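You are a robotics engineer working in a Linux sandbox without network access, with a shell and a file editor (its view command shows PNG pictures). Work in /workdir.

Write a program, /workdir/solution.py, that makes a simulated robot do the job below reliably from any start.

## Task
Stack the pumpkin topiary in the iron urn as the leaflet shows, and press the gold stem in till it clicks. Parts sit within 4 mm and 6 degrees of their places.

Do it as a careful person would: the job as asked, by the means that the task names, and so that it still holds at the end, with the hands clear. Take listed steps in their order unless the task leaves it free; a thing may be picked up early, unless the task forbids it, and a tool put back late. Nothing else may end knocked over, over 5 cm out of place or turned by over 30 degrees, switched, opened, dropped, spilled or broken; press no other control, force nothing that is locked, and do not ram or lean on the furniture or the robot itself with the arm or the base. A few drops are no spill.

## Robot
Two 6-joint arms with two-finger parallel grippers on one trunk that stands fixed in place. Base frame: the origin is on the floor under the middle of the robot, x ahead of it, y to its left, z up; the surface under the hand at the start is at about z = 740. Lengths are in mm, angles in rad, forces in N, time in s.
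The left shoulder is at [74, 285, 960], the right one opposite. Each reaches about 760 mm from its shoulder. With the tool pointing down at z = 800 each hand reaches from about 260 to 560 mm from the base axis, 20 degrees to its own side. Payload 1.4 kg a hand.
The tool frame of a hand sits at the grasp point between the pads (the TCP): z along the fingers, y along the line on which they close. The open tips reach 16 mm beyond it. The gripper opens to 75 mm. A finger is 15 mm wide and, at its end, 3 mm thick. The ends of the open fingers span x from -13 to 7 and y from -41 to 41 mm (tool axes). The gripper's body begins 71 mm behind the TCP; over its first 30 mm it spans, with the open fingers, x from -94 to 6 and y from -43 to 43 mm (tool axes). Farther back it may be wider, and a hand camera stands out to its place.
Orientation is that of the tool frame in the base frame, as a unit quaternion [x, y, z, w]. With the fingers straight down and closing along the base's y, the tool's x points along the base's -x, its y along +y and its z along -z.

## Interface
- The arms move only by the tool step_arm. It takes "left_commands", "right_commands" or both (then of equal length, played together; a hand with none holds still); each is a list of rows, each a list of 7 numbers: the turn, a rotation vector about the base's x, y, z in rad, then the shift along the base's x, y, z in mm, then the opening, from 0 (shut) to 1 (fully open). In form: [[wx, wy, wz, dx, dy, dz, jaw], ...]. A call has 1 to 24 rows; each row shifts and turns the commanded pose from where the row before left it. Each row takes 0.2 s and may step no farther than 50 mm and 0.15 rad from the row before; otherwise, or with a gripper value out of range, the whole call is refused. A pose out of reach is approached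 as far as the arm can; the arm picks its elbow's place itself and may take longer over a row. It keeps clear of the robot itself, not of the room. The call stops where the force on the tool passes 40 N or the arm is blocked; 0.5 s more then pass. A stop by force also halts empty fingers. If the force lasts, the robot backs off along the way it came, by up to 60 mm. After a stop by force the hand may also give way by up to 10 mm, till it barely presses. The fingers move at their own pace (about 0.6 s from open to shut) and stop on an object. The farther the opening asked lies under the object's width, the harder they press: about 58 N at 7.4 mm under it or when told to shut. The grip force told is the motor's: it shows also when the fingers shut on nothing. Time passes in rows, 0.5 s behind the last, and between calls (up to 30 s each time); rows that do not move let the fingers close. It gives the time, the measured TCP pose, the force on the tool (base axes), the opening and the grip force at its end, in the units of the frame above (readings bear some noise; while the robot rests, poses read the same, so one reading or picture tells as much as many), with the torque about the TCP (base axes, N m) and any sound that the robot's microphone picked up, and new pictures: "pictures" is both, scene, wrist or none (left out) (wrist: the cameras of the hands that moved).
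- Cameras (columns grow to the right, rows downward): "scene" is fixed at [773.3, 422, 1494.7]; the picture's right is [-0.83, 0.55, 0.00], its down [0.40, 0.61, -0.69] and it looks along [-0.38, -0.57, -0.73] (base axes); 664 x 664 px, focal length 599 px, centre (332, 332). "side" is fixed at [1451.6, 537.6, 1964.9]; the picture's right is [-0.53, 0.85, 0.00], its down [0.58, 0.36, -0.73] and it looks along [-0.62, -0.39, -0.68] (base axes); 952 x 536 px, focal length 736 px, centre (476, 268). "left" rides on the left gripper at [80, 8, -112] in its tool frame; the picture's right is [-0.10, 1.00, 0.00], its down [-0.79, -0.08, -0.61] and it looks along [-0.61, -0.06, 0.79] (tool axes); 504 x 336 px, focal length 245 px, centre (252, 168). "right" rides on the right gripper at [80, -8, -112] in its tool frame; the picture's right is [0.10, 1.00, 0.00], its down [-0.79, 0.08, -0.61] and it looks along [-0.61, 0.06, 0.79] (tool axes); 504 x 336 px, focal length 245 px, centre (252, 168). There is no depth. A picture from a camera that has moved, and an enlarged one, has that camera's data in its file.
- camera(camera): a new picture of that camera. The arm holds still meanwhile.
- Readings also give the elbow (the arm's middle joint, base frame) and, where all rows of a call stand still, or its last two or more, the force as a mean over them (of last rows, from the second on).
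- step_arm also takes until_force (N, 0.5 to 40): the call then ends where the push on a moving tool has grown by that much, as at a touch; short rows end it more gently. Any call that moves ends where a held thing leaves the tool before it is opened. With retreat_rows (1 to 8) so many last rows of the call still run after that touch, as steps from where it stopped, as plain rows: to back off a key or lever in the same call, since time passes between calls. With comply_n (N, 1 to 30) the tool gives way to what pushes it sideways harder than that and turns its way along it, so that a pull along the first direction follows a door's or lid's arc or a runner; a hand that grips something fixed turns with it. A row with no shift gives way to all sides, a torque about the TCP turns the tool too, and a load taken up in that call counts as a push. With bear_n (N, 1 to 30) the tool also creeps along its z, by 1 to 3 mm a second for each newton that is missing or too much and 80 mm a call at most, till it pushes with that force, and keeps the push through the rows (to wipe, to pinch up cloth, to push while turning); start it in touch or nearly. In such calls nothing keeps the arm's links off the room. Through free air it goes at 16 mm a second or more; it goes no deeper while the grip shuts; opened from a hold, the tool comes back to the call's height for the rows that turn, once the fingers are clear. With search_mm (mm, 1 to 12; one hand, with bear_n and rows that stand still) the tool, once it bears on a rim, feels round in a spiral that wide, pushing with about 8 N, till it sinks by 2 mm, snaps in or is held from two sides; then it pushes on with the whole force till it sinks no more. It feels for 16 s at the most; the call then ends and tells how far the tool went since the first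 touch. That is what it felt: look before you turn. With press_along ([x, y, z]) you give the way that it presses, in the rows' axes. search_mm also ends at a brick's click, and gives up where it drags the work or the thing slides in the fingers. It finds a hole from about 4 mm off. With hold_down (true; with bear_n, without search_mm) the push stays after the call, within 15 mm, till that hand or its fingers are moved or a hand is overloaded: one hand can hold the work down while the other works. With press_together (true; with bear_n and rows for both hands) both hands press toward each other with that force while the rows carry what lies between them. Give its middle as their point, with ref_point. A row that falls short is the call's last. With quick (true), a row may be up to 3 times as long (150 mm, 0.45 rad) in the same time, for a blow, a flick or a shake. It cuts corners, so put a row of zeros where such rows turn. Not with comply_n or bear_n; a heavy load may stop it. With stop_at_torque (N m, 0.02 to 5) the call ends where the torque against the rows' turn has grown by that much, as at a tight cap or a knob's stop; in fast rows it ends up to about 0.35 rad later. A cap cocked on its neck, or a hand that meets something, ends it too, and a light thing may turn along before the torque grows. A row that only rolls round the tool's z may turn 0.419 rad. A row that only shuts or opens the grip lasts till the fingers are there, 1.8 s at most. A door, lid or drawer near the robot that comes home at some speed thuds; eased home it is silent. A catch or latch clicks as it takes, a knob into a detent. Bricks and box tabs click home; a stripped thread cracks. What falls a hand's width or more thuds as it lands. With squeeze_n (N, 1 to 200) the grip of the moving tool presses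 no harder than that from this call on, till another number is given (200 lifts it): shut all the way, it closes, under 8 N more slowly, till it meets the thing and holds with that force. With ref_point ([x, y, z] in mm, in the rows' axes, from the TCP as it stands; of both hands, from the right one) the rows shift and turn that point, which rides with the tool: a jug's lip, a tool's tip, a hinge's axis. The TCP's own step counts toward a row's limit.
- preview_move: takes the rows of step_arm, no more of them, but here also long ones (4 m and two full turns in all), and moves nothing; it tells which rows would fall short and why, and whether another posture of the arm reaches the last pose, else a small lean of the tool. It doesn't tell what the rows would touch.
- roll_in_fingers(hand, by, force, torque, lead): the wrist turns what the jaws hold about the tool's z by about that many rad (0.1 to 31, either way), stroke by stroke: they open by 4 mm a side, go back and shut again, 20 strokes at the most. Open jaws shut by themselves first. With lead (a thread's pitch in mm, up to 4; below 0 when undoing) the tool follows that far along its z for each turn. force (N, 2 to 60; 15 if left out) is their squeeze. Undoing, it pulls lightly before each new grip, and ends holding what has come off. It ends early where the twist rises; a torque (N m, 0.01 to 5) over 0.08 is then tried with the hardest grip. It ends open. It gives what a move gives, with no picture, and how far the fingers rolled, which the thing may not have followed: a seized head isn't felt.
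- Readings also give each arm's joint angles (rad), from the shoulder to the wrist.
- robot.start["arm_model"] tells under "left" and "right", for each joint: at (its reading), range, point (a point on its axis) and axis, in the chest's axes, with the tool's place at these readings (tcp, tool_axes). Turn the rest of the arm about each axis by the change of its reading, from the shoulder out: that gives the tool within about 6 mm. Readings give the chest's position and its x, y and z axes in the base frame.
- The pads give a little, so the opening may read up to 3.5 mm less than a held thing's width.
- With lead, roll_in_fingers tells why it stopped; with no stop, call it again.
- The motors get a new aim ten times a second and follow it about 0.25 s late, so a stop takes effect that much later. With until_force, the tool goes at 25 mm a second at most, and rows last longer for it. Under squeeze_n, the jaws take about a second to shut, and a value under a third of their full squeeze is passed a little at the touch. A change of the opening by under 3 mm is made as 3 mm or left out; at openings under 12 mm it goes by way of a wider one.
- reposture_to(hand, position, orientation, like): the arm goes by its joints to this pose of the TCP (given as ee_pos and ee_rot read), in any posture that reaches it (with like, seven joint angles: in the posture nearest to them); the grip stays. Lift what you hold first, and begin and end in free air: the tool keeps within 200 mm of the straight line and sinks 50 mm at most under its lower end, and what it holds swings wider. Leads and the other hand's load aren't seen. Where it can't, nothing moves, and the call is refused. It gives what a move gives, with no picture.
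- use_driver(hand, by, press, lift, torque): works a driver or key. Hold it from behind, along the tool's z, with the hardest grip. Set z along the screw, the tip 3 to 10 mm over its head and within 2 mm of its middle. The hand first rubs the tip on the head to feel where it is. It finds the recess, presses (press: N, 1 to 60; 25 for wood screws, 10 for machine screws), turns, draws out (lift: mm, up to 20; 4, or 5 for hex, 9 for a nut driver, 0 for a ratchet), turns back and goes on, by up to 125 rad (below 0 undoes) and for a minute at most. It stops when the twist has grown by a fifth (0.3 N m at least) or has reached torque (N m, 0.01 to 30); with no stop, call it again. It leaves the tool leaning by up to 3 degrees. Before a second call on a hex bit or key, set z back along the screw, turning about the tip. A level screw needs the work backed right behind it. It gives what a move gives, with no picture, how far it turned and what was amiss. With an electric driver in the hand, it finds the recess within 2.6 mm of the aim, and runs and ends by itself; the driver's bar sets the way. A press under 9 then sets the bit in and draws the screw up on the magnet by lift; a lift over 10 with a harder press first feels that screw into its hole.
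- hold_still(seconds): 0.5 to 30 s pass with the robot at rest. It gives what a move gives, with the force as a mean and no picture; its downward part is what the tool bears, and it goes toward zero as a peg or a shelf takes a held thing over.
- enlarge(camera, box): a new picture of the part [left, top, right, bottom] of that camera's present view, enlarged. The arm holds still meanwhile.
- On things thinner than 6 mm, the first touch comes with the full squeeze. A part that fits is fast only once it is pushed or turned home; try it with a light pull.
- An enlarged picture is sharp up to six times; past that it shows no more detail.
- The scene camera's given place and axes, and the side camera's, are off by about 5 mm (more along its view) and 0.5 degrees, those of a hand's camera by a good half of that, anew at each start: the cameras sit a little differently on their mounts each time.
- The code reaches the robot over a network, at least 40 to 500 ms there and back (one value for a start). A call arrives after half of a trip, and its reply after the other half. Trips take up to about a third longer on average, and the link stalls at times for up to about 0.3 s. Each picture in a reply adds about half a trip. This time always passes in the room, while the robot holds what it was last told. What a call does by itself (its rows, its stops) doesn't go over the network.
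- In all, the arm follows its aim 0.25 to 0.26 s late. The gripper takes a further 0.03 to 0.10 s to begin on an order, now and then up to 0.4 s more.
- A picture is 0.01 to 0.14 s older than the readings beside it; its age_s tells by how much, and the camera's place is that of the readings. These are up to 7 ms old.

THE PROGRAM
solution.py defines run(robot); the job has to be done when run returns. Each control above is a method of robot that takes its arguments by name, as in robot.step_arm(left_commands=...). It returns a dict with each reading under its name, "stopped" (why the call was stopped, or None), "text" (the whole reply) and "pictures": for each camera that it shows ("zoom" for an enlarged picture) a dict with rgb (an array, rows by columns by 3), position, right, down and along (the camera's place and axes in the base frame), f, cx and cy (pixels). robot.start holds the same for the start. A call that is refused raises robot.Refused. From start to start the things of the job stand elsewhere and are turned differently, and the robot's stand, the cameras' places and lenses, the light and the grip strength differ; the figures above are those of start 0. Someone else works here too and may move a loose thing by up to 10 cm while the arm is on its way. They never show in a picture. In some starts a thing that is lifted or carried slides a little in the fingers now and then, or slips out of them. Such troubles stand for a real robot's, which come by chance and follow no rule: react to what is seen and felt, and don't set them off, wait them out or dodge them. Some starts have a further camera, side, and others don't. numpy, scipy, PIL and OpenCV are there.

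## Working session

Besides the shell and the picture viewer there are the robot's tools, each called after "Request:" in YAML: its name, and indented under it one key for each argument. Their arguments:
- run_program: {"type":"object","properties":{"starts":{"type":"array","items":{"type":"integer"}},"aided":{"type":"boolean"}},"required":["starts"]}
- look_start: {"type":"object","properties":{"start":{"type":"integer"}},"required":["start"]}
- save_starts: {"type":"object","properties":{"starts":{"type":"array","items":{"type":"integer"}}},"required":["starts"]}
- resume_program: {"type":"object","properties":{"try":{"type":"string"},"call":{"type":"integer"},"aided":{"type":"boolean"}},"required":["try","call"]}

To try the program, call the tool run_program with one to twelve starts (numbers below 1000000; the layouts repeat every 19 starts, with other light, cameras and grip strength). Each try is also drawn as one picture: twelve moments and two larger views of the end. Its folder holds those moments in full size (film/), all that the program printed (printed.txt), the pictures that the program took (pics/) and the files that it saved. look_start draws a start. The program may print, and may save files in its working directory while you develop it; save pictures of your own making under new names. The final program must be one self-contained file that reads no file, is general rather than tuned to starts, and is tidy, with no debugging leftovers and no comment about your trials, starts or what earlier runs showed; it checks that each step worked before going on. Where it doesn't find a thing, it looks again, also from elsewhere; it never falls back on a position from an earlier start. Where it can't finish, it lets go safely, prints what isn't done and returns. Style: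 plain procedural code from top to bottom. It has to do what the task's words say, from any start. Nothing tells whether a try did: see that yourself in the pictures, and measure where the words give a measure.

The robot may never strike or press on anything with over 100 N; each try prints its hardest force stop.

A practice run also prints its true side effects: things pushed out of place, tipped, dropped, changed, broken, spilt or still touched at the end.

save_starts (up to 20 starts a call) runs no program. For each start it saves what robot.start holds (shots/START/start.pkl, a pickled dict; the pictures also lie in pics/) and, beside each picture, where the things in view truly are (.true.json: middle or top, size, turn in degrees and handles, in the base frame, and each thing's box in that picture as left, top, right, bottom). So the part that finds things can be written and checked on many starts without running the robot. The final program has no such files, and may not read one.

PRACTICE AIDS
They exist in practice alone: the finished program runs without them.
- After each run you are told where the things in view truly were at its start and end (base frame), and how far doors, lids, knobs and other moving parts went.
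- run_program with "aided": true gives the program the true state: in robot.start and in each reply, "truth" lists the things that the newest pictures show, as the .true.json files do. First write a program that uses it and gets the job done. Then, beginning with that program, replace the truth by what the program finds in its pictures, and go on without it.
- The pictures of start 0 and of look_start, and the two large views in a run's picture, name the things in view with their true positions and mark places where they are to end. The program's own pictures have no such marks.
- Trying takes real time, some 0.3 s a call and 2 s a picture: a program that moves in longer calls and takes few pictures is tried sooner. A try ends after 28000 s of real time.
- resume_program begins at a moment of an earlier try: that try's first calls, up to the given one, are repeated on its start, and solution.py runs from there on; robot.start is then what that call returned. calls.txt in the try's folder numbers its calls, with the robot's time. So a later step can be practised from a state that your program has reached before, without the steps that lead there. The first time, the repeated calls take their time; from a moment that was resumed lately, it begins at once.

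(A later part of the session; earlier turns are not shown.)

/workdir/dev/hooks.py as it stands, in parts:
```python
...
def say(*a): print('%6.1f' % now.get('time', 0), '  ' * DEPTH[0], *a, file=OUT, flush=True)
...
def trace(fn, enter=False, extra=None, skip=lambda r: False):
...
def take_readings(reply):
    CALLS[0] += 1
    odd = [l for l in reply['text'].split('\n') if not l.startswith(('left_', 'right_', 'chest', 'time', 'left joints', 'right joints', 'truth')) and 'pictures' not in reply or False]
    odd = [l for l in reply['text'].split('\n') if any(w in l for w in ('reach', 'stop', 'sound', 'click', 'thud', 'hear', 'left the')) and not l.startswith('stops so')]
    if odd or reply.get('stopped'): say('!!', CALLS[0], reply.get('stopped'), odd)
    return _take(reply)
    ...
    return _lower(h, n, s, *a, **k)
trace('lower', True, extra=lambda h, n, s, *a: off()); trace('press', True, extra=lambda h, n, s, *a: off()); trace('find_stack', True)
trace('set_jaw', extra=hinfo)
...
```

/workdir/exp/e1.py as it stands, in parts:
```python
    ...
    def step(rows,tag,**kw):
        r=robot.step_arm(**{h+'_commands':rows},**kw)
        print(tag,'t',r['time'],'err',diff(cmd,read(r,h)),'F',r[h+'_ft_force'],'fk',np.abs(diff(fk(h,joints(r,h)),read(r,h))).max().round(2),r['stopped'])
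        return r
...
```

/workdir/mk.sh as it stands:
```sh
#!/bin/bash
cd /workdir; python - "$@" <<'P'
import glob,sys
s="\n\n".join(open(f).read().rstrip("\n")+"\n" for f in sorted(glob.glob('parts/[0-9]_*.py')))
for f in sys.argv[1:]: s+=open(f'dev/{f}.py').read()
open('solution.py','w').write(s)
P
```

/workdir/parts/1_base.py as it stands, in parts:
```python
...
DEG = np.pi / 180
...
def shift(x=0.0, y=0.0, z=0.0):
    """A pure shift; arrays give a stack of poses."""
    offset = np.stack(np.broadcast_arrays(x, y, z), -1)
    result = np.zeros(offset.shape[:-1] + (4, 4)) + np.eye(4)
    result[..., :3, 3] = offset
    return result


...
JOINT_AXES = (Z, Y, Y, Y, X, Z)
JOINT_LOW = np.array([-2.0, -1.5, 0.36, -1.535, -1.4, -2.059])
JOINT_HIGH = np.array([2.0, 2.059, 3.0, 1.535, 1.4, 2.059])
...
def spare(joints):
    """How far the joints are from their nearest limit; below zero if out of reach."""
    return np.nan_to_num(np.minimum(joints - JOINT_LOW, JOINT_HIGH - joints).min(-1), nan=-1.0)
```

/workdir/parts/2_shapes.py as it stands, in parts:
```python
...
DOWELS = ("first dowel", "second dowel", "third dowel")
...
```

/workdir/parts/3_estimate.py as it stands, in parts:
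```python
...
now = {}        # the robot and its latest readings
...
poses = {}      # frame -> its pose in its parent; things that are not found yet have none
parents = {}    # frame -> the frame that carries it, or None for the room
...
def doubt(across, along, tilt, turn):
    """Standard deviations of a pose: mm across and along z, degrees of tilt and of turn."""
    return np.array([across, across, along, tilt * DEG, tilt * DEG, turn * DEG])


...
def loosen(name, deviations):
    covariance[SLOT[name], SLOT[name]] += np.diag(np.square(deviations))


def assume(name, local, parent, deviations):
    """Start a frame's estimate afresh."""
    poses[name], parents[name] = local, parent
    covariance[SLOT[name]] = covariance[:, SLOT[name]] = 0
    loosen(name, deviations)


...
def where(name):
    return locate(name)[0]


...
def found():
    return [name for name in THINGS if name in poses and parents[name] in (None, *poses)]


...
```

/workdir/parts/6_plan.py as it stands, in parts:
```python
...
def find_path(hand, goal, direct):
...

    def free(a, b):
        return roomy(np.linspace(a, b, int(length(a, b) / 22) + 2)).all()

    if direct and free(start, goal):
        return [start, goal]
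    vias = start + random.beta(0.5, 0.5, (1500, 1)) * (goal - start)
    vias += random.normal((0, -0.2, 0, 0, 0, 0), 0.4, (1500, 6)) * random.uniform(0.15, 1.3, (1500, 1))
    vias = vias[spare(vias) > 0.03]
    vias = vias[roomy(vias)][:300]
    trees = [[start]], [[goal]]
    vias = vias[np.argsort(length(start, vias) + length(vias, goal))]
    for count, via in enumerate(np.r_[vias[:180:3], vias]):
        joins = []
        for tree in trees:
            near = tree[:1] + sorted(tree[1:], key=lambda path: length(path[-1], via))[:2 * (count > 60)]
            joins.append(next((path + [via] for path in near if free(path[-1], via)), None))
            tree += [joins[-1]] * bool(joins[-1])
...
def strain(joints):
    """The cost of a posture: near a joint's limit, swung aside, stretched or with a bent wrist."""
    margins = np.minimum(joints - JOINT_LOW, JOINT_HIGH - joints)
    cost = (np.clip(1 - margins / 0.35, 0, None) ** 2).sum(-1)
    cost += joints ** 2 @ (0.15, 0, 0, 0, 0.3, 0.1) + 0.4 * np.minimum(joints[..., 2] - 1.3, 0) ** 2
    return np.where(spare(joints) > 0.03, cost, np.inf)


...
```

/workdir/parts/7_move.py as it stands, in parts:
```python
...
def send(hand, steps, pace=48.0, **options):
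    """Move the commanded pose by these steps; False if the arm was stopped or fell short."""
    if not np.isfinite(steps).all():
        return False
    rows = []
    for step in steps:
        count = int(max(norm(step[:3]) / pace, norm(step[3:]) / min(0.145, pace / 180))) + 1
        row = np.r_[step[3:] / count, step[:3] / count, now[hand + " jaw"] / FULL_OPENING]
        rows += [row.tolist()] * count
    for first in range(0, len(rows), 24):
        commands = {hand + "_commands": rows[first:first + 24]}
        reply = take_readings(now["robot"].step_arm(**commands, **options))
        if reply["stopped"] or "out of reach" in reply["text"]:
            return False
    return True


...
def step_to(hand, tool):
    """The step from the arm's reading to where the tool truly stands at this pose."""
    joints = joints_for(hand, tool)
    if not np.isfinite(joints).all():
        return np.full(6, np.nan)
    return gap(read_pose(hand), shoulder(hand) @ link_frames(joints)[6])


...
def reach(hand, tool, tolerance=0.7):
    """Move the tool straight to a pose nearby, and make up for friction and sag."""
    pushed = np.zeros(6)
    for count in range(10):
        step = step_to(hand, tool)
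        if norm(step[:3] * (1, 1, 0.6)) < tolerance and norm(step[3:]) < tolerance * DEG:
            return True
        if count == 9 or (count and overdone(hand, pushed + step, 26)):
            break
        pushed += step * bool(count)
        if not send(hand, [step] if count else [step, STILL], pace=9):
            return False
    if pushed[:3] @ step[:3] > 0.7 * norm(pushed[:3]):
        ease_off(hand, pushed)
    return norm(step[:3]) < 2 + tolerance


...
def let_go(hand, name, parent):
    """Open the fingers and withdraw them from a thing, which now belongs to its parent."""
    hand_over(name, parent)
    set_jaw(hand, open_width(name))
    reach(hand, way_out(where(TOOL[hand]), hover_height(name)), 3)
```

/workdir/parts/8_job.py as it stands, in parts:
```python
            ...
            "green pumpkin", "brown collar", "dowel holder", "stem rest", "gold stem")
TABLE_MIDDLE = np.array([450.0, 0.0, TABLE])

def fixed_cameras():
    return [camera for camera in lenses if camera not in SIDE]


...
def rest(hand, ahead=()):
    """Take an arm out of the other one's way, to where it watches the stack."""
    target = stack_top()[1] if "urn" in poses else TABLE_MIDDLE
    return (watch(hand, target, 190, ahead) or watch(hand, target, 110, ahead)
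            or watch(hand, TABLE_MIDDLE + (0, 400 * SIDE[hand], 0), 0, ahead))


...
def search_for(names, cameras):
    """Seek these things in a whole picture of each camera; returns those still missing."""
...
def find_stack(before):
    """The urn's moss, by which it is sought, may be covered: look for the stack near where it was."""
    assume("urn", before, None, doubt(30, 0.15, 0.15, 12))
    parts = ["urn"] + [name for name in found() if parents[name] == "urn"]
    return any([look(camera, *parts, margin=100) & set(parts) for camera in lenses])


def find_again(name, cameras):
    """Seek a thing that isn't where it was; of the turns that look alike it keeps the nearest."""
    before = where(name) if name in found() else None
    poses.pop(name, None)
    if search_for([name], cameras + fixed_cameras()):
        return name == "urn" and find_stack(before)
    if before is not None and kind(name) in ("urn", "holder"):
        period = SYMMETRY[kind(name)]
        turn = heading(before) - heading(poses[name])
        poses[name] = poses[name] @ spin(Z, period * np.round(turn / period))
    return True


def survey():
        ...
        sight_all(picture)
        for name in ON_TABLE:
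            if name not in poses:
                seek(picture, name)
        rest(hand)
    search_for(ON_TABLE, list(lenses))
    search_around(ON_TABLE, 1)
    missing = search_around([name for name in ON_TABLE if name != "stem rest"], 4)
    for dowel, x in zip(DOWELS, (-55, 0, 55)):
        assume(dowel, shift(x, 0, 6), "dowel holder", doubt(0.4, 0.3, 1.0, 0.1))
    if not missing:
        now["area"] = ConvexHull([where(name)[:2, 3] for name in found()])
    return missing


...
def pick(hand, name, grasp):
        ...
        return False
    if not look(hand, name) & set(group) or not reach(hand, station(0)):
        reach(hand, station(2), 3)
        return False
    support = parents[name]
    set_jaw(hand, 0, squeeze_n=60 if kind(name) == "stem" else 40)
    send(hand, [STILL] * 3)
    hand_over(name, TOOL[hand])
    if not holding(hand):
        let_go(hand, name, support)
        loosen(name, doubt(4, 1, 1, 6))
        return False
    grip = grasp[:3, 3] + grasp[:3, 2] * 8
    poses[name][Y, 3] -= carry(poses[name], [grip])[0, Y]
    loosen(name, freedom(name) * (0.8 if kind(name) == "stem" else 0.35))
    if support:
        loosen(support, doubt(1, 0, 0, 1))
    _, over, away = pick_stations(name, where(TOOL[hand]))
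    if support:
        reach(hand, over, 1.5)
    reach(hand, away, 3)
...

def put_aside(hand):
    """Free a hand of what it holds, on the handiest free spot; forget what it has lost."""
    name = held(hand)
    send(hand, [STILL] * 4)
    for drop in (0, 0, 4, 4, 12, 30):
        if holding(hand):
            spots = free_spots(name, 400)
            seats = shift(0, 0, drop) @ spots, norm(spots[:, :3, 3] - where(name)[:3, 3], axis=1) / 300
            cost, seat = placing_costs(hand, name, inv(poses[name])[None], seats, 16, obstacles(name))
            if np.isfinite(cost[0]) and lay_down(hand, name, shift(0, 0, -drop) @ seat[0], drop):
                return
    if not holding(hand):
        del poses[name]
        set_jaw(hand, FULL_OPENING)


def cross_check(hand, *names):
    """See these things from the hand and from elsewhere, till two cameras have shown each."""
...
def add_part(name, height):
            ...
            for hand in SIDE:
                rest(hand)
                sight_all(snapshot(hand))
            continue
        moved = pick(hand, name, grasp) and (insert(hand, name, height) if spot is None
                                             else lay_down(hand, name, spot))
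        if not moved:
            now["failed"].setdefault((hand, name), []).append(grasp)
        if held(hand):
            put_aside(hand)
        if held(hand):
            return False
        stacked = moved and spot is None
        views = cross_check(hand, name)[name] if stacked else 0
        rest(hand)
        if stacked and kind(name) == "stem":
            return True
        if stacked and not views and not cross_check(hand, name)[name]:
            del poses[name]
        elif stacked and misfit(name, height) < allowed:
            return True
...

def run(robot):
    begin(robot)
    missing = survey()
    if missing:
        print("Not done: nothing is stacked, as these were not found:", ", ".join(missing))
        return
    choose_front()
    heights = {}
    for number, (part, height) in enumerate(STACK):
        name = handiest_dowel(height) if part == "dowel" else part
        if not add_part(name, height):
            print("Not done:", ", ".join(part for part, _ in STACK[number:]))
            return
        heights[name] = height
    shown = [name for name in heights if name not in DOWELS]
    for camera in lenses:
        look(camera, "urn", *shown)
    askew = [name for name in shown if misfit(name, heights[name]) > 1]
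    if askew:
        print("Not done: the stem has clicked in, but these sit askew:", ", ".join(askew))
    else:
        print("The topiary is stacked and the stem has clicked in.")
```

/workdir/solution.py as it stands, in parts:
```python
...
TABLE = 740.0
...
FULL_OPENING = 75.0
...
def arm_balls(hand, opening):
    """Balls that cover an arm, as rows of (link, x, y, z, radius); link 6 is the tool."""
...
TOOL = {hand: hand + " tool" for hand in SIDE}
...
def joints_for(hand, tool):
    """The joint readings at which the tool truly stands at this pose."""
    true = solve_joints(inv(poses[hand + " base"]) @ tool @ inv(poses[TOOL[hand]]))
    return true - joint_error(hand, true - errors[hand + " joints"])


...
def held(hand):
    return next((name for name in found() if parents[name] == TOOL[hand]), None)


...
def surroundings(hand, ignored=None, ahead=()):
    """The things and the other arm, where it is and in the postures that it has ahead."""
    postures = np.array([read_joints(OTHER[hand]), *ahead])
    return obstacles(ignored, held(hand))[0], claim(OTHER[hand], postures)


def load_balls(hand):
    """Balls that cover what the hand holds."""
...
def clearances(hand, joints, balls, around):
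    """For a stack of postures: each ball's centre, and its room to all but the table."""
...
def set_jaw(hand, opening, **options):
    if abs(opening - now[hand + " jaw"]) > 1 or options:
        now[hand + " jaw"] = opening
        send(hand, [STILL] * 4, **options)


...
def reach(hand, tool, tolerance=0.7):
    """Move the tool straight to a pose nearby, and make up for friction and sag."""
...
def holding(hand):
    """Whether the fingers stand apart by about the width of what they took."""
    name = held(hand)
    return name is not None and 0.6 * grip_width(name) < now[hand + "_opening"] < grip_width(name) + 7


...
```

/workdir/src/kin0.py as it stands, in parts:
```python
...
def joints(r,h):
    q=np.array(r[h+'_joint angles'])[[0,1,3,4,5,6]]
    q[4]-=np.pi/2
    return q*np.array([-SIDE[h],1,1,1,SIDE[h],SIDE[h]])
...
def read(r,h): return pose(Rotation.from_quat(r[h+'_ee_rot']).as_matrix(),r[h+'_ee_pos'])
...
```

```bash
cd /workdir && python - <<'P'
def sub(f,a,b):
    s=open(f).read(); assert s.count(a)==1,(f,a,s.count(a)); open(f,'w').write(s.replace(a,b))
sub('parts/1_base.py','-1.5, 0.36, -1.535','-1.5, 0.42, -1.535')
sub('parts/6_plan.py','''    cost += joints ** 2 @ (0.15, 0, 0, 0, 0.3, 0.1) + 0.4 * np.minimum(joints[..., 2] - 1.3, 0) ** 2
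''','''    cost += joints ** 2 @ (0.15, 0, 0, 0, 0.3, 0.1)
    cost += np.minimum(joints[..., 2:3] - (1.3, 0.8), 0) ** 2 @ (0.4, 10)
''')
sub('parts/6_plan.py','''    vias = vias[spare(vias) > 0.03]
''','''    vias = vias[(spare(vias) > 0.03) & (vias[:, 2] > 0.75)]
''')
sub('parts/7_move.py','''        reply = take_readings(now["robot"].step_arm(**commands, **options))
''','''        try:
            reply = take_readings(now["robot"].step_arm(**commands, **options))
        except now["robot"].Refused:
            return False
''')
sub('parts/7_move.py','''        step = step_to(hand, tool)
        if norm(step[:3] * (1, 1, 0.6)) < tolerance and norm(step[3:]) < tolerance * DEG:
''','''        step = step_to(hand, tool)
        miss = norm(step[:3] * (1, 1, 0.6))
        if miss < tolerance and norm(step[3:]) < tolerance * DEG:
''')
sub('parts/7_move.py','''    return norm(step[:3]) < 2 + tolerance
''','''    return miss < 2 + tolerance
''')
sub('parts/8_job.py','''def find_again(name, cameras):
    """Seek a thing that isn't where it was; of the turns that look alike it keeps the nearest."""
    before = where(name) if name in found() else None
    poses.pop(name, None)
    if search_for([name], cameras + fixed_cameras()):
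        return name == "urn" and find_stack(before)
''','''def stand_in_holder(name, hole):
    assume(name, shift(hole, 0, 6), "dowel holder", doubt(0.4, 0.3, 1.0, 0.1))


def find_in_holder(name):
    """Look for a dowel in those holes of the holder that no other one is known to fill."""
    filled = [poses[other][X, 3] for other in found() if parents[other] == "dowel holder"]
    for hole in HOLES:
        if all(abs(hole - x) > 20 for x in filled):
            stand_in_holder(name, hole)
            if cross_check("left", name)[name] > 1:
                return True
            del poses[name]
    return False


def find_again(name, cameras):
    """Seek a thing that isn't where it was; of the turns that look alike it keeps the nearest."""
    before = where(name) if name in found() else None
    poses.pop(name, None)
    if search_for([name], cameras + fixed_cameras()):
        return find_stack(before) if name == "urn" else name in DOWELS and find_in_holder(name)
''')
sub('parts/8_job.py','''    for dowel, x in zip(DOWELS, (-55, 0, 55)):
        assume(dowel, shift(x, 0, 6), "dowel holder", doubt(0.4, 0.3, 1.0, 0.1))
''','''    for name, hole in zip(DOWELS, HOLES):
        stand_in_holder(name, hole)
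''')
sub('parts/8_job.py','''TABLE_MIDDLE =''','''HOLES = (-55, 0, 55)
TABLE_MIDDLE =''')
sub('parts/8_job.py','''        let_go(hand, name, support)
        loosen(name, doubt(4, 1, 1, 6))
        return False
''','''        let_go(hand, name, support)
        del poses[name]
        return False
''')
s=open('dev/hooks.py').read()
s=s.replace('''def run(robot):
    try:''','''def run(robot):
    if int(abs(robot.start['left_ee_pos'][0]) * 10) % 2: robot.start['pictures'].pop('side', None); say('NOSIDE')
    try:''').replace("trace('find_stack', True)","trace('find_stack', True); trace('find_in_holder', True)")
open('dev/hooks.py','w').write(s)
P
cat dev/sum.py; (python dev/p1.py 0 1 2 3 4 5 6 7 8 9 > /tmp/p1a.txt 2>&1 &); timeout 560 python dev/p1.py 10 11 12 13 14 15 16 17 18 > /tmp/p1b.txt 2>&1; sleep 25; cat /tmp/p1a.txt /tmp/p1b.txt | sed 's/\[True, True\]//; s/\[array.*)\]//'
```

```text
import re,glob,sys
for f in sorted(glob.glob('/workdir/runs/%s*/out.txt'%sys.argv[1])):
    o=[];last=''
    for l in open(f):
        w=l.split()
        if not w: continue
        t=w[0].split('.')[0]
        if '> add_part' in l: o.append('\n  '*0+'|'+w[3][:3])
        elif re.search(r'< (pick|insert|lay_down|find_again|find_stack|add_part) = False',l): o.append('%s!%s'%(w[2],t))
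        elif '< line_up = None' in l: o.append('line!'+t)
        elif re.search(r'> (lay_down|put_aside|find_again|find_stack)',l): o.append(w[2]+'@'+t)
        elif '> lower' in l:
            if last=='lower': o.append('again@'+t)
            last='lower'
        elif '< insert' in l or '< lay_down' in l: last=''
        elif '!!' in l and 'snap' not in l: o.append('<%s@%s>'%('reach' if 'out of reach' in l else 'blocked' if 'blocked' in l else 'thud' if 'thud' in l else l[20:70].strip(),t))
        elif '- misfit' in l and float(re.search(r'= (\S+)',l)[1])>0.6: o.append('misfit%s@%s'%(re.search(r'= (\S+)',l)[1],t))
        elif '- holding' in l and o and not o[-1].startswith('lost'): o.append('lost@'+t)
        elif 'Traceback' in l: o.append('CRASH')
        if '< insert' in l or '< lay_down' in l: last=''
    s=' '.join(o); print(f.split('/')[3][4:],s[:int(sys.argv[2]) if len(sys.argv)>2 else 420])
0  [346. -91.]   10s fir r0.2/14 | red r0.2/32 | ora r0.1/29 | sec r0.5/4 | yel r0.2/44 | whi r0.4/11 | thi r1.3/25 | bro r0.1/27 | gre r0.2/24 | gol r1.4/90 22232232232332232232332232332233
1  [424.  82.]   20s thi r0.1/29 | red l0.2/44 | ora r0.1/36 | sec r0.2/35 | yel l0.1/27 | whi l0.7/18 | fir l0.2/29 | bro l0.1/27 | gre l0.2/36 | gol r3.5/130 r1.2/90 222322322322322323322332232332232233
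2  [406.  93.]   15s thi r0.1/29 | red l0.1/27 | ora r0.2/36 | fir l0.2/25 | yel l0.1/32 | whi r0.2/36 | sec l0.2/29 | bro l0.0/27 | gre r0.2/42 | gol r1.2/90 22232232232232232232332232232232
3  [632.   3.]   18s fir r0.3/50 | red l0.3/48 | ora r0.3/48 | sec r0.4/50 | yel l0.6/48 | whi r0.6/54 | thi l0.6/54 | bro l2.8/52 | gre l1.7/55 | gol r3.0/119 r0.9/90 2223223223223223223222242232332222232
4  [317. 115.]   25s fir l0.2/25 | red l0.1/27 | ora r0.2/29 | sec l0.2/25 | yel l0.1/27 | whi l0.1/29 | thi l0.2/25 | bro l0.1/24 | gre l0.3/29 | gol l4.4/150 l1.0/90 22233223223233223222223322322322222232
5  [334. 111.]   24s thi r0.2/25 | red l0.1/27 | ora r0.2/29 | fir l0.2/25 | yel l0.1/27 | whi l0.2/18 | sec l0.2/29 | bro l0.1/27 | gre l0.1/29 | gol l2.6/119 l0.9/90 22232232222332232332332232232332232
6  [437.  42.]   23s thi r0.1/25 | red l0.1/24 | ora r0.1/29 | sec r0.1/29 | yel l0.1/27 | whi r0.2/29 | fir r0.2/35 | bro l0.1/27 | gre r0.2/36 | gol r5.7/110 l0.6/90 222322322322322322322322322322263232
7  [469.  87.]   16s thi r0.1/35 | red l0.1/27 | ora r0.1/36 | fir l0.2/25 | yel l0.1/27 | whi l0.1/29 | sec l0.2/35 | bro l0.1/32 | gre l0.2/29 | gol r2.0/90 222322322222332232332233223223252232
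8  [352.  31.]   20s thi r0.1/25 | red l0.1/27 | ora r0.1/36 | sec r0.2/25 | yel l0.1/27 | whi l0.1/29 | fir r0.2/35 | bro l0.1/27 | gre l0.1/29 | gol r2.0/100 22232232222232232232232232232232
10  [570.   2.]   18s thi r0.1/35 | red l0.2/40 | ora r0.2/36 | sec r0.3/40 | yel l0.2/44 | whi r0.2/42 | fir l0.4/50 | bro l0.5/48 | gre r0.3/48 | gol r3.7/150 l0.7/90 22222232232232232232222422322332263232
11  [467. 272.]   20s fir l0.1/25 | red l0.1/27 | ora r2.1/60 | sec l0.2/25 | yel l0.0/27 | whi l0.2/42 | thi l0.2/25 | bro l0.0/27 | gre l0.2/42 | gol r3.2/59 l0.9/90 2223233222223322323222332332322232333
12  [515.  83.]   15s thi l0.2/25 | red l0.2/19 | ora l0.2/36 | sec l0.2/29 | yel l0.1/32 | whi l0.1/36 | fir l0.3/35 | bro l0.1/36 | gre l0.2/36 | gol l2.4/85 222232232223222232232232232232232332
13  [464.  65.]   15s thi r0.2/29 | red l0.2/27 | ora r0.1/36 | fir l0.2/25 | yel l0.1/36 | whi l0.1/24 | sec l0.2/29 | bro l0.1/32 | gre l0.1/29 | gol l1.2/75 222322322323322322322232232232362
14  [407.  23.]   28s thi r0.1/25 | red l0.1/27 | ora r2.2/63 l0.1/24 | sec r0.1/25 | yel l1.2/19 | whi r0.1/29 | fir r0.1/29 | bro l0.1/27 | gre l0.1/29 | gol r3.5/150 l1.2/90 222322422243222232232232232232232233233
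15  [640. 107.]   20s fir l0.2/40 | red l0.1/40 | ora r2.3/60 | sec l0.3/45 | yel l0.2/44 | whi l0.3/48 | thi l0.4/50 | bro l0.5/48 | gre l0.7/54 | gol l3.1/59 r1.1/90 22222322322322224223223222242232232322232
16  [481. -14.]   10s thi r0.1/25 | red l0.1/27 | ora r0.2/48 | sec r0.1/29 | yel l0.1/36 | whi l0.1/36 | fir r0.1/35 | bro l0.1/40 | gre l0.2/48 | gol r1.1/95 22232232222232232232232232332233
17  [559.  27.]   15s fir r0.2/35 | red l0.1/36 | ora r0.1/42 | sec l0.3/40 | yel l0.1/40 | whi l0.3/42 | thi l0.4/45 | bro l0.2/44 | gre l0.3/48 | gol l1.4/90 22232232232222322322323242232232342
18  [483. 184.]   20s fir l0.1/25 | red l0.0/27 | ora r0.3/48 | sec l0.2/25 | yel l0.1/40 | whi r0.7/54 | thi l0.2/25 | bro l0.5/44 | gre l0.1/36 | gol l3.7/85 2233223222223322322322332332332372
```

```bash
cd /workdir && python - <<'P'
def sub(f,a,b):
    s=open(f).read(); assert s.count(a)==1,(f,a,s.count(a)); open(f,'w').write(s.replace(a,b))
sub('parts/8_job.py','''def put_aside(hand):
    """Free a hand of what it holds, on the handiest free spot; forget what it has lost."""
''','''def sink(hand):
    """Bring the hand as low as it can go straight down, short of the table and of other things."""
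    tools = shift(0, 0, -np.arange(0.0, 500, 4)) @ where(TOOL[hand])
    joints = joints_for(hand, tools)
    balls = np.r_[arm_balls(hand, FULL_OPENING), load_balls(hand)]
    centres, room = clearances(hand, joints, balls, surroundings(hand))
    free = (np.minimum(room, centres[..., Z] - balls[:, 4] - TABLE).min(1) > 3) & (spare(joints) > 0)
    reach(hand, tools[max(free.argmin() - 1, 0)], 3)


def put_aside(hand):
    """Free a hand of what it holds, if it can be done on a free spot; else forget where that is."""
''')
sub('parts/8_job.py','''    if not holding(hand):
        del poses[name]
        set_jaw(hand, FULL_OPENING)
''','''    if holding(hand):
        rest(hand)
        sink(hand)
    del poses[name]
    set_jaw(hand, FULL_OPENING)
''')
sub('parts/8_job.py','''        if held(hand):
            return False
        stacked =''','''        stacked =''')
P
./mk.sh hooks && python -c "
import ast;ast.parse(open('solution.py').read())"
```

```text
(no output)
```

Request:
run_program:
  starts: [38,41,44,48,49,40,43,47,51,53,54,55]
  aided: true

```text
start 38: the program ran to its end; ended at 533 s after 341 calls; force stops 0; side effects: none; picture: runs/014_start38/film.png
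truly, at the start (base frame, mm): iron topiary urn middle [346.0, -91.0, 789.0], turned -66.0 degrees; dowel middle [236.0, -150.0, 769.0], turned -126.0 degrees; red leaf collar middle [522.0, 20.0, 747.0], turned -96.0 degrees; large orange stacking pumpkin middle [398.0, -390.0, 766.0], turned -157.0 degrees; dowel middle [203.0, -195.0, 769.0], turned -126.0 degrees; yellow leaf collar middle [667.0, -90.0, 747.0], turned -159.0 degrees; medium white stacking pumpkin middle [419.0, -184.0, 763.0], turned 116.0 degrees; dowel middle [171.0, -239.0, 769.0], turned -126.0 degrees; brown leaf collar middle [538.0, -263.0, 747.0], turned 68.0 degrees; small green stacking pumpkin middle [254.0, -403.0, 760.0], turned 153.0 degrees; gold stem middle [348.0, -291.0, 748.0], turned 70.0 degrees; dowel holder middle [203.0, -195.0, 751.0], turned -126.0 degrees; stem rest middle [163.0, -417.0, 748.0], turned -135.0 degrees
truly, at the end (base frame, mm): iron topiary urn middle [346.0, -91.0, 789.0], turned -66.0 degrees; dowel middle [346.0, -91.0, 844.0], turned -133.0 degrees; red leaf collar middle [346.0, -92.0, 845.0], turned -96.0 degrees; large orange stacking pumpkin middle [347.0, -92.0, 878.0], turned -151.0 degrees; dowel middle [347.0, -91.0, 910.0], turned -137.0 degrees; yellow leaf collar middle [346.0, -91.0, 911.0], turned -156.0 degrees; medium white stacking pumpkin middle [346.0, -91.0, 941.0], turned 134.0 degrees; dowel middle [171.0, -239.0, 769.0], turned -126.0 degrees; brown leaf collar middle [538.0, -263.0, 747.0], turned 68.0 degrees; small green stacking pumpkin middle [254.0, -403.0, 760.0], turned 153.0 degrees; gold stem middle [348.0, -291.0, 748.0], turned 70.0 degrees; dowel holder middle [203.0, -195.0, 751.0], turned -126.0 degrees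; stem rest middle [163.0, -417.0, 748.0], turned -135.0 degrees
Not done: dowel, brown collar, green pumpkin, gold stem

start 41: the program ran to its end; ended at 2276 s after 1908 calls; force stops 0; side effects: none; picture: runs/014_start41/film.png
truly, at the start (base frame, mm): iron topiary urn middle [632.0, 3.0, 789.0], turned -2.0 degrees; dowel middle [394.0, -146.0, 769.0], turned -90.0 degrees; red leaf collar middle [453.0, 37.0, 747.0], turned -3.0 degrees; large orange stacking pumpkin middle [497.0, -224.0, 766.0], turned -82.0 degrees; dowel middle [394.0, -201.0, 769.0], turned -90.0 degrees; yellow leaf collar middle [580.0, 405.0, 747.0], turned 34.0 degrees; medium white stacking pumpkin middle [448.0, -67.0, 763.0], turned -167.0 degrees; dowel middle [394.0, -256.0, 769.0], turned -90.0 degrees; brown leaf collar middle [541.0, 243.0, 747.0], turned 15.0 degrees; small green stacking pumpkin middle [530.0, -93.0, 760.0], turned -4.0 degrees; gold stem middle [609.0, -240.0, 748.0], turned 162.0 degrees; dowel holder middle [394.0, -201.0, 751.0], turned -90.0 degrees; stem rest middle [510.0, -330.0, 748.0], turned -90.0 degrees
truly, at the end (base frame, mm): iron topiary urn middle [632.0, 3.0, 789.0], turned -2.0 degrees; dowel middle [630.0, 4.0, 910.0], turned -82.0 degrees; red leaf collar middle [632.0, 4.0, 845.0], turned -3.0 degrees; large orange stacking pumpkin middle [630.0, 4.0, 878.0], turned -73.0 degrees; dowel middle [631.0, 3.0, 844.0], turned -82.0 degrees; yellow leaf collar middle [630.0, 4.0, 911.0], turned -3.0 degrees; medium white stacking pumpkin middle [629.0, 4.0, 941.0], turned 177.0 degrees; dowel middle [628.0, 4.0, 969.0], turned -59.0 degrees; brown leaf collar middle [628.0, 5.0, 971.0], turned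 -3.0 degrees; small green stacking pumpkin middle [627.0, 4.0, 998.0], turned -2.0 degrees; gold stem middle [477.0, -113.0, 748.0], turned 62.0 degrees; dowel holder middle [393.0, -201.0, 751.0], turned -90.0 degrees; stem rest middle [510.0, -330.0, 748.0], turned -90.0 degrees
Not done: gold stem

start 44: the program ran to its end; ended at 742 s after 658 calls; force stops 0; side effects: none; picture: runs/014_start44/film.png
truly, at the start (base frame, mm): iron topiary urn middle [437.0, 42.0, 789.0], turned 82.0 degrees; dowel middle [350.0, -82.0, 769.0], turned -88.0 degrees; red leaf collar middle [324.0, 215.0, 747.0], turned -118.0 degrees; large orange stacking pumpkin middle [537.0, -166.0, 766.0], turned -73.0 degrees; dowel middle [352.0, -137.0, 769.0], turned -88.0 degrees; yellow leaf collar middle [416.0, 473.0, 747.0], turned -19.0 degrees; medium white stacking pumpkin middle [321.0, -275.0, 763.0], turned 113.0 degrees; dowel middle [353.0, -192.0, 769.0], turned -88.0 degrees; brown leaf collar middle [481.0, 275.0, 747.0], turned -177.0 degrees; small green stacking pumpkin middle [438.0, -124.0, 760.0], turned -33.0 degrees; gold stem middle [612.0, -70.0, 748.0], turned 33.0 degrees; stem rest middle [410.0, -280.0, 748.0], turned -90.0 degrees; dowel holder middle [352.0, -137.0, 751.0], turned -88.0 degrees; topiary leaflet middle [710.0, 194.0, 873.0], turned -93.0 degrees
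truly, at the end (base frame, mm): iron topiary urn middle [437.0, 42.0, 789.0], turned 82.0 degrees; dowel middle [437.0, 44.0, 969.0], turned -71.0 degrees; red leaf collar middle [438.0, 42.0, 845.0], turned -98.0 degrees; large orange stacking pumpkin middle [438.0, 44.0, 878.0], turned -60.0 degrees; dowel middle [437.0, 43.0, 910.0], turned -79.0 degrees; yellow leaf collar middle [437.0, 43.0, 911.0], turned -38.0 degrees; medium white stacking pumpkin middle [437.0, 44.0, 941.0], turned 120.0 degrees; dowel middle [437.0, 43.0, 844.0], turned -71.0 degrees; brown leaf collar middle [437.0, 44.0, 971.0], turned 143.0 degrees; small green stacking pumpkin middle [437.0, 44.0, 998.0], turned -26.0 degrees; gold stem middle [438.0, 46.0, 1031.0], turned 80.0 degrees; dowel holder middle [350.0, -137.0, 751.0], turned -88.0 degrees; stem rest middle [410.0, -280.0, 748.0], turned -90.0 degrees
The topiary is stacked and the stem has clicked in.

start 48: the program ran to its end; ended at 780 s after 563 calls; force stops 0; side effects: none; picture: runs/014_start48/film.png
truly, at the start (base frame, mm): iron topiary urn middle [570.0, 2.0, 789.0], turned -84.0 degrees; dowel middle [328.0, -206.0, 769.0], turned -74.0 degrees; red leaf collar middle [374.0, 153.0, 747.0], turned -178.0 degrees; large orange stacking pumpkin middle [456.0, -180.0, 766.0], turned -121.0 degrees; dowel middle [343.0, -259.0, 769.0], turned -74.0 degrees; yellow leaf collar middle [651.0, 356.0, 747.0], turned 74.0 degrees; medium white stacking pumpkin middle [413.0, -47.0, 763.0], turned 72.0 degrees; dowel middle [358.0, -312.0, 769.0], turned -74.0 degrees; brown leaf collar middle [365.0, 348.0, 747.0], turned 146.0 degrees; small green stacking pumpkin middle [605.0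, -254.0, 760.0], turned -102.0 degrees; gold stem middle [616.0, -162.0, 748.0], turned 170.0 degrees; dowel holder middle [343.0, -259.0, 751.0], turned -74.0 degrees; stem rest middle [460.0, -330.0, 748.0], turned -90.0 degrees
truly, at the end (base frame, mm): iron topiary urn middle [570.0, 2.0, 789.0], turned -84.0 degrees; dowel middle [570.0, 3.0, 969.0], turned -47.0 degrees; red leaf collar middle [570.0, 4.0, 845.0], turned 157.0 degrees; large orange stacking pumpkin middle [569.0, 3.0, 878.0], turned -81.0 degrees; dowel middle [570.0, 3.0, 910.0], turned -90.0 degrees; yellow leaf collar middle [570.0, 3.0, 911.0], turned 36.0 degrees; medium white stacking pumpkin middle [571.0, 2.0, 941.0], turned 101.0 degrees; dowel middle [570.0, 3.0, 844.0], turned -49.0 degrees; brown leaf collar middle [570.0, 3.0, 971.0], turned 96.0 degrees; small green stacking pumpkin middle [570.0, 3.0, 998.0], turned -66.0 degrees; gold stem middle [616.0, -162.0, 748.0], turned 170.0 degrees; dowel holder middle [339.0, -255.0, 751.0], turned -74.0 degrees; stem rest middle [460.0, -330.0, 748.0], turned -90.0 degrees
Not done: gold stem

start 49: the program ran to its end; ended at 690 s after 567 calls; force stops 0; side effects: none; picture: runs/014_start49/film.png
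truly, at the start (base frame, mm): iron topiary urn middle [467.0, 272.0, 789.0], turned 143.0 degrees; dowel middle [318.0, -38.0, 769.0], turned -82.0 degrees; red leaf collar middle [367.0, 118.0, 747.0], turned 179.0 degrees; large orange stacking pumpkin middle [535.0, -238.0, 766.0], turned -92.0 degrees; dowel middle [325.0, -93.0, 769.0], turned -82.0 degrees; yellow leaf collar middle [499.0, 449.0, 747.0], turned 134.0 degrees; medium white stacking pumpkin middle [507.0, -129.0, 763.0], turned -59.0 degrees; dowel middle [332.0, -147.0, 769.0], turned -82.0 degrees; brown leaf collar middle [546.0, 55.0, 747.0], turned 118.0 degrees; small green stacking pumpkin middle [418.0, -207.0, 760.0], turned 146.0 degrees; gold stem middle [672.0, -234.0, 748.0], turned -137.0 degrees; dowel holder middle [325.0, -93.0, 751.0], turned -82.0 degrees; stem rest middle [460.0, -280.0, 748.0], turned -90.0 degrees
truly, at the end (base frame, mm): iron topiary urn middle [467.0, 272.0, 789.0], turned 143.0 degrees; dowel middle [467.0, 273.0, 844.0], turned -75.0 degrees; red leaf collar middle [467.0, 273.0, 845.0], turned -157.0 degrees; large orange stacking pumpkin middle [467.0, 273.0, 878.0], turned -35.0 degrees; dowel middle [467.0, 273.0, 910.0], turned -71.0 degrees; yellow leaf collar middle [467.0, 272.0, 911.0], turned 143.0 degrees; medium white stacking pumpkin middle [467.0, 272.0, 941.0], turned -37.0 degrees; dowel middle [467.0, 271.0, 969.0], turned -51.0 degrees; brown leaf collar middle [468.0, 271.0, 971.0], turned 143.0 degrees; small green stacking pumpkin middle [468.0, 271.0, 998.0], turned -178.0 degrees; gold stem middle [466.0, 270.0, 1031.0], turned -154.0 degrees; dowel holder middle [322.0, -88.0, 751.0], turned -83.0 degrees; stem rest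 middle [460.0, -280.0, 748.0], turned -90.0 degrees
Not done: the stem has clicked in, but these sit askew: gold stem

start 40: the program ran to its end; ended at 648 s after 586 calls; force stops 0; side effects: none; picture: runs/014_start40/film.png
truly, at the start (base frame, mm): iron topiary urn middle [406.0, 93.0, 789.0], turned 145.0 degrees; dowel middle [423.0, -77.0, 769.0], turned -96.0 degrees; red leaf collar middle [427.0, 260.0, 747.0], turned -177.0 degrees; large orange stacking pumpkin middle [587.0, -74.0, 766.0], turned -82.0 degrees; dowel middle [417.0, -132.0, 769.0], turned -96.0 degrees; yellow leaf collar middle [577.0, 507.0, 747.0], turned 90.0 degrees; medium white stacking pumpkin middle [497.0, -148.0, 763.0], turned 91.0 degrees; dowel middle [412.0, -186.0, 769.0], turned -96.0 degrees; brown leaf collar middle [577.0, 371.0, 747.0], turned -55.0 degrees; small green stacking pumpkin middle [638.0, -161.0, 760.0], turned -108.0 degrees; gold stem middle [455.0, -299.0, 748.0], turned -163.0 degrees; stem rest middle [510.0, -230.0, 748.0], turned -90.0 degrees; dowel holder middle [417.0, -132.0, 751.0], turned -96.0 degrees
truly, at the end (base frame, mm): iron topiary urn middle [406.0, 93.0, 789.0], turned 145.0 degrees; red leaf collar middle [406.0, 93.0, 845.0], turned 145.0 degrees; large orange stacking pumpkin middle [407.0, 93.0, 878.0], turned -68.0 degrees; dowel middle [406.0, 93.0, 969.0], turned -90.0 degrees; yellow leaf collar middle [407.0, 92.0, 911.0], turned 86.0 degrees; medium white stacking pumpkin middle [406.0, 93.0, 941.0], turned 112.0 degrees; dowel middle [407.0, 93.0, 844.0], turned -90.0 degrees; brown leaf collar middle [407.0, 93.0, 971.0], turned -93.0 degrees; small green stacking pumpkin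 middle [406.0, 93.0, 998.0], turned -67.0 degrees; gold stem middle [404.0, 95.0, 1031.0], turned 149.0 degrees; dowel holder middle [415.0, -131.0, 751.0], turned -95.0 degrees; stem rest middle [510.0, -230.0, 748.0], turned -90.0 degrees
The topiary is stacked and the stem has clicked in.

start 43: the program ran to its end; ended at 876 s after 585 calls; force stops 0; side effects: none; picture: runs/014_start43/film.png
truly, at the start (base frame, mm): iron topiary urn middle [334.0, 111.0, 789.0], turned -118.0 degrees; dowel middle [386.0, -92.0, 769.0], turned -92.0 degrees; red leaf collar middle [384.0, 423.0, 747.0], turned -91.0 degrees; large orange stacking pumpkin middle [508.0, -202.0, 766.0], turned -90.0 degrees; dowel middle [384.0, -147.0, 769.0], turned -92.0 degrees; yellow leaf collar middle [560.0, 423.0, 747.0], turned -47.0 degrees; medium white stacking pumpkin middle [374.0, -20.0, 763.0], turned -83.0 degrees; dowel middle [382.0, -202.0, 769.0], turned -92.0 degrees; brown leaf collar middle [539.0, 237.0, 747.0], turned 178.0 degrees; small green stacking pumpkin middle [565.0, 80.0, 760.0], turned -156.0 degrees; gold stem middle [489.0, -28.0, 748.0], turned 87.0 degrees; stem rest middle [410.0, -280.0, 748.0], turned -90.0 degrees; dowel holder middle [384.0, -147.0, 751.0], turned -92.0 degrees
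truly, at the end (base frame, mm): iron topiary urn middle [334.0, 111.0, 789.0], turned -118.0 degrees; dowel middle [333.0, 110.0, 969.0], turned -99.0 degrees; red leaf collar middle [334.0, 111.0, 845.0], turned -118.0 degrees; large orange stacking pumpkin middle [333.0, 111.0, 878.0], turned -81.0 degrees; dowel middle [333.0, 111.0, 909.0], turned -77.0 degrees; yellow leaf collar middle [333.0, 111.0, 911.0], turned -58.0 degrees; medium white stacking pumpkin middle [334.0, 111.0, 941.0], turned -83.0 degrees; dowel middle [334.0, 111.0, 844.0], turned -85.0 degrees; brown leaf collar middle [334.0, 110.0, 971.0], turned -179.0 degrees; small green stacking pumpkin middle [332.0, 110.0, 998.0], turned -156.0 degrees; gold stem middle [333.0, 112.0, 1031.0], turned 70.0 degrees; dowel holder middle [382.0, -148.0, 751.0], turned -92.0 degrees; stem rest middle [410.0, -280.0, 748.0], turned -90.0 degrees
The topiary is stacked and the stem has clicked in.

start 47: the program ran to its end; ended at 694 s after 536 calls; force stops 0; side effects: none; picture: runs/014_start47/film.png
truly, at the start (base frame, mm): iron topiary urn middle [377.0, 9.0, 789.0], turned 78.0 degrees; dowel middle [270.0, -110.0, 769.0], turned -115.0 degrees; red leaf collar middle [281.0, 331.0, 747.0], turned -37.0 degrees; large orange stacking pumpkin middle [369.0, -195.0, 766.0], turned -113.0 degrees; dowel middle [246.0, -160.0, 769.0], turned -115.0 degrees; yellow leaf collar middle [509.0, 358.0, 747.0], turned 150.0 degrees; medium white stacking pumpkin middle [537.0, 87.0, 763.0], turned -20.0 degrees; dowel middle [222.0, -210.0, 769.0], turned -115.0 degrees; brown leaf collar middle [267.0, 150.0, 747.0], turned 157.0 degrees; small green stacking pumpkin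 middle [409.0, 201.0, 760.0], turned -155.0 degrees; gold stem middle [491.0, -59.0, 748.0], turned 167.0 degrees; stem rest middle [360.0, -280.0, 748.0], turned -90.0 degrees; dowel holder middle [246.0, -160.0, 751.0], turned -115.0 degrees
truly, at the end (base frame, mm): iron topiary urn middle [377.0, 9.0, 789.0], turned 78.0 degrees; dowel middle [377.0, 9.0, 844.0], turned -108.0 degrees; red leaf collar middle [377.0, 9.0, 845.0], turned -73.0 degrees; large orange stacking pumpkin middle [377.0, 10.0, 878.0], turned -118.0 degrees; dowel middle [377.0, 10.0, 909.0], turned -108.0 degrees; yellow leaf collar middle [377.0, 10.0, 911.0], turned 107.0 degrees; medium white stacking pumpkin middle [376.0, 10.0, 941.0], turned -12.0 degrees; dowel middle [376.0, 10.0, 969.0], turned -68.0 degrees; brown leaf collar middle [376.0, 11.0, 971.0], turned 167.0 degrees; small green stacking pumpkin middle [375.0, 10.0, 998.0], turned -154.0 degrees; gold stem middle [373.0, 11.0, 1031.0], turned 169.0 degrees; dowel holder middle [243.0, -158.0, 751.0], turned -117.0 degrees; stem rest middle [360.0, -280.0, 748.0], turned -90.0 degrees
The topiary is stacked and the stem has clicked in.

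start 51: the program ran to its end; ended at 690 s after 550 calls; force stops 0; side effects: none; picture: runs/014_start51/film.png
truly, at the start (base frame, mm): iron topiary urn middle [464.0, 65.0, 789.0], turned 163.0 degrees; dowel middle [329.0, -58.0, 769.0], turned -108.0 degrees; red leaf collar middle [334.0, 564.0, 747.0], turned 169.0 degrees; large orange stacking pumpkin middle [543.0, -121.0, 766.0], turned -105.0 degrees; dowel middle [313.0, -110.0, 769.0], turned -108.0 degrees; yellow leaf collar middle [584.0, 567.0, 747.0], turned 153.0 degrees; medium white stacking pumpkin middle [288.0, 208.0, 763.0], turned -127.0 degrees; dowel middle [296.0, -163.0, 769.0], turned -108.0 degrees; brown leaf collar middle [478.0, 227.0, 747.0], turned -104.0 degrees; small green stacking pumpkin middle [501.0, 357.0, 760.0], turned 15.0 degrees; gold stem middle [367.0, 103.0, 748.0], turned 159.0 degrees; stem rest middle [410.0, -180.0, 748.0], turned -90.0 degrees; dowel holder middle [313.0, -110.0, 751.0], turned -108.0 degrees
truly, at the end (base frame, mm): iron topiary urn middle [464.0, 65.0, 789.0], turned 163.0 degrees; dowel middle [465.0, 66.0, 910.0], turned -103.0 degrees; red leaf collar middle [464.0, 65.0, 845.0], turned 133.0 degrees; large orange stacking pumpkin middle [465.0, 66.0, 878.0], turned -106.0 degrees; dowel middle [464.0, 65.0, 844.0], turned -106.0 degrees; yellow leaf collar middle [465.0, 65.0, 911.0], turned 133.0 degrees; medium white stacking pumpkin middle [466.0, 65.0, 941.0], turned -107.0 degrees; dowel middle [466.0, 65.0, 969.0], turned -91.0 degrees; brown leaf collar middle [466.0, 65.0, 971.0], turned -107.0 degrees; small green stacking pumpkin middle [467.0, 66.0, 998.0], turned 4.0 degrees; gold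 stem middle [468.0, 68.0, 1031.0], turned 64.0 degrees; stem rest middle [410.0, -180.0, 748.0], turned -90.0 degrees; dowel holder middle [312.0, -108.0, 751.0], turned -107.0 degrees
The topiary is stacked and the stem has clicked in.

start 53: the program ran to its end; ended at 1766 s after 1714 calls; force stops 0; side effects: none; picture: runs/014_start53/film.png
truly, at the start (base frame, mm): iron topiary urn middle [640.0, 107.0, 789.0], turned -144.0 degrees; dowel middle [364.0, -89.0, 769.0], turned -88.0 degrees; red leaf collar middle [390.0, 216.0, 747.0], turned -98.0 degrees; large orange stacking pumpkin middle [647.0, -180.0, 766.0], turned -111.0 degrees; dowel middle [365.0, -144.0, 769.0], turned -88.0 degrees; yellow leaf collar middle [561.0, 442.0, 747.0], turned 71.0 degrees; medium white stacking pumpkin middle [390.0, 9.0, 763.0], turned 130.0 degrees; dowel middle [367.0, -199.0, 769.0], turned -88.0 degrees; brown leaf collar middle [621.0, 290.0, 747.0], turned 8.0 degrees; small green stacking pumpkin middle [507.0, 181.0, 760.0], turned 93.0 degrees; gold stem middle [515.0, 16.0, 748.0], turned -167.0 degrees; dowel holder middle [365.0, -144.0, 751.0], turned -88.0 degrees; stem rest middle [510.0, -230.0, 748.0], turned -90.0 degrees
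truly, at the end (base frame, mm): iron topiary urn middle [640.0, 107.0, 789.0], turned -144.0 degrees; dowel middle [639.0, 108.0, 844.0], turned -79.0 degrees; red leaf collar middle [640.0, 107.0, 845.0], turned -114.0 degrees; large orange stacking pumpkin middle [638.0, 108.0, 878.0], turned -85.0 degrees; dowel middle [638.0, 108.0, 909.0], turned -74.0 degrees; yellow leaf collar middle [638.0, 108.0, 911.0], turned 7.0 degrees; medium white stacking pumpkin middle [638.0, 109.0, 941.0], turned 162.0 degrees; dowel middle [638.0, 109.0, 969.0], turned -52.0 degrees; brown leaf collar middle [638.0, 108.0, 971.0], turned 6.0 degrees; small green stacking pumpkin middle [638.0, 109.0, 998.0], turned 93.0 degrees; gold stem middle [636.0, 109.0, 1031.0], turned 174.0 degrees; stem rest middle [510.0, -230.0, 748.0], turned -90.0 degrees; dowel holder middle [363.0, -142.0, 751.0], turned -89.0 degrees
The topiary is stacked and the stem has clicked in.

start 54: the program ran to its end; ended at 1044 s after 751 calls; force stops 0; side effects: none; picture: runs/014_start54/film.png
truly, at the start (base frame, mm): iron topiary urn middle [481.0, -14.0, 789.0], turned 121.0 degrees; dowel middle [417.0, -135.0, 769.0], turned -103.0 degrees; red leaf collar middle [428.0, 314.0, 747.0], turned -103.0 degrees; large orange stacking pumpkin middle [672.0, -109.0, 766.0], turned -97.0 degrees; dowel middle [404.0, -189.0, 769.0], turned -103.0 degrees; yellow leaf collar middle [660.0, 364.0, 747.0], turned -157.0 degrees; medium white stacking pumpkin middle [455.0, 119.0, 763.0], turned 169.0 degrees; dowel middle [392.0, -243.0, 769.0], turned -103.0 degrees; brown leaf collar middle [649.0, 149.0, 747.0], turned -29.0 degrees; small green stacking pumpkin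 middle [647.0, 40.0, 760.0], turned 24.0 degrees; gold stem middle [464.0, -361.0, 748.0], turned 90.0 degrees; dowel holder middle [404.0, -189.0, 751.0], turned -103.0 degrees; stem rest middle [510.0, -280.0, 748.0], turned -90.0 degrees
truly, at the end (base frame, mm): iron topiary urn middle [481.0, -14.0, 789.0], turned 121.0 degrees; dowel middle [479.0, -13.0, 969.0], turned -101.0 degrees; red leaf collar middle [480.0, -14.0, 845.0], turned -120.0 degrees; large orange stacking pumpkin middle [481.0, -13.0, 878.0], turned -94.0 degrees; dowel middle [480.0, -13.0, 909.0], turned -104.0 degrees; yellow leaf collar middle [480.0, -13.0, 911.0], turned -180.0 degrees; medium white stacking pumpkin middle [480.0, -13.0, 941.0], turned 156.0 degrees; dowel middle [481.0, -13.0, 844.0], turned -95.0 degrees; brown leaf collar middle [480.0, -13.0, 971.0], turned -60.0 degrees; small green stacking pumpkin middle [479.0, -12.0, 998.0], turned 9.0 degrees; gold stem middle [478.0, -10.0, 1031.0], turned 130.0 degrees; dowel holder middle [402.0, -189.0, 751.0], turned -102.0 degrees; stem rest middle [510.0, -280.0, 748.0], turned -90.0 degrees
The topiary is stacked and the stem has clicked in.

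start 55: the program ran to its end; ended at 1342 s after 1194 calls; force stops 0; side effects: none; picture: runs/014_start55/film.png
truly, at the start (base frame, mm): iron topiary urn middle [559.0, 27.0, 789.0], turned -79.0 degrees; dowel middle [309.0, -139.0, 769.0], turned -106.0 degrees; red leaf collar middle [484.0, 264.0, 747.0], turned -103.0 degrees; large orange stacking pumpkin middle [483.0, -193.0, 766.0], turned -98.0 degrees; dowel middle [294.0, -191.0, 769.0], turned -106.0 degrees; yellow leaf collar middle [562.0, 480.0, 747.0], turned 176.0 degrees; medium white stacking pumpkin middle [274.0, -9.0, 763.0], turned -167.0 degrees; dowel middle [280.0, -244.0, 769.0], turned -106.0 degrees; brown leaf collar middle [341.0, 100.0, 747.0], turned -167.0 degrees; small green stacking pumpkin middle [422.0, -24.0, 760.0], turned -176.0 degrees; gold stem middle [443.0, 63.0, 748.0], turned -7.0 degrees; dowel holder middle [294.0, -191.0, 751.0], turned -106.0 degrees; stem rest middle [410.0, -280.0, 748.0], turned -90.0 degrees
truly, at the end (base frame, mm): iron topiary urn middle [559.0, 27.0, 789.0], turned -79.0 degrees; dowel middle [558.0, 27.0, 844.0], turned -112.0 degrees; red leaf collar middle [557.0, 27.0, 845.0], turned -138.0 degrees; large orange stacking pumpkin middle [557.0, 28.0, 878.0], turned -76.0 degrees; dowel middle [557.0, 28.0, 910.0], turned -92.0 degrees; yellow leaf collar middle [558.0, 28.0, 911.0], turned 102.0 degrees; medium white stacking pumpkin middle [557.0, 29.0, 941.0], turned -148.0 degrees; dowel middle [557.0, 28.0, 969.0], turned -68.0 degrees; brown leaf collar middle [557.0, 28.0, 971.0], turned -137.0 degrees; small green stacking pumpkin middle [555.0, 28.0, 998.0], turned -147.0 degrees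; gold stem middle [554.0, 29.0, 1031.0], turned 134.0 degrees; dowel holder middle [293.0, -189.0, 751.0], turned -105.0 degrees; stem rest middle [410.0, -280.0, 748.0], turned -90.0 degrees
The topiary is stacked and the stem has clicked in.
```

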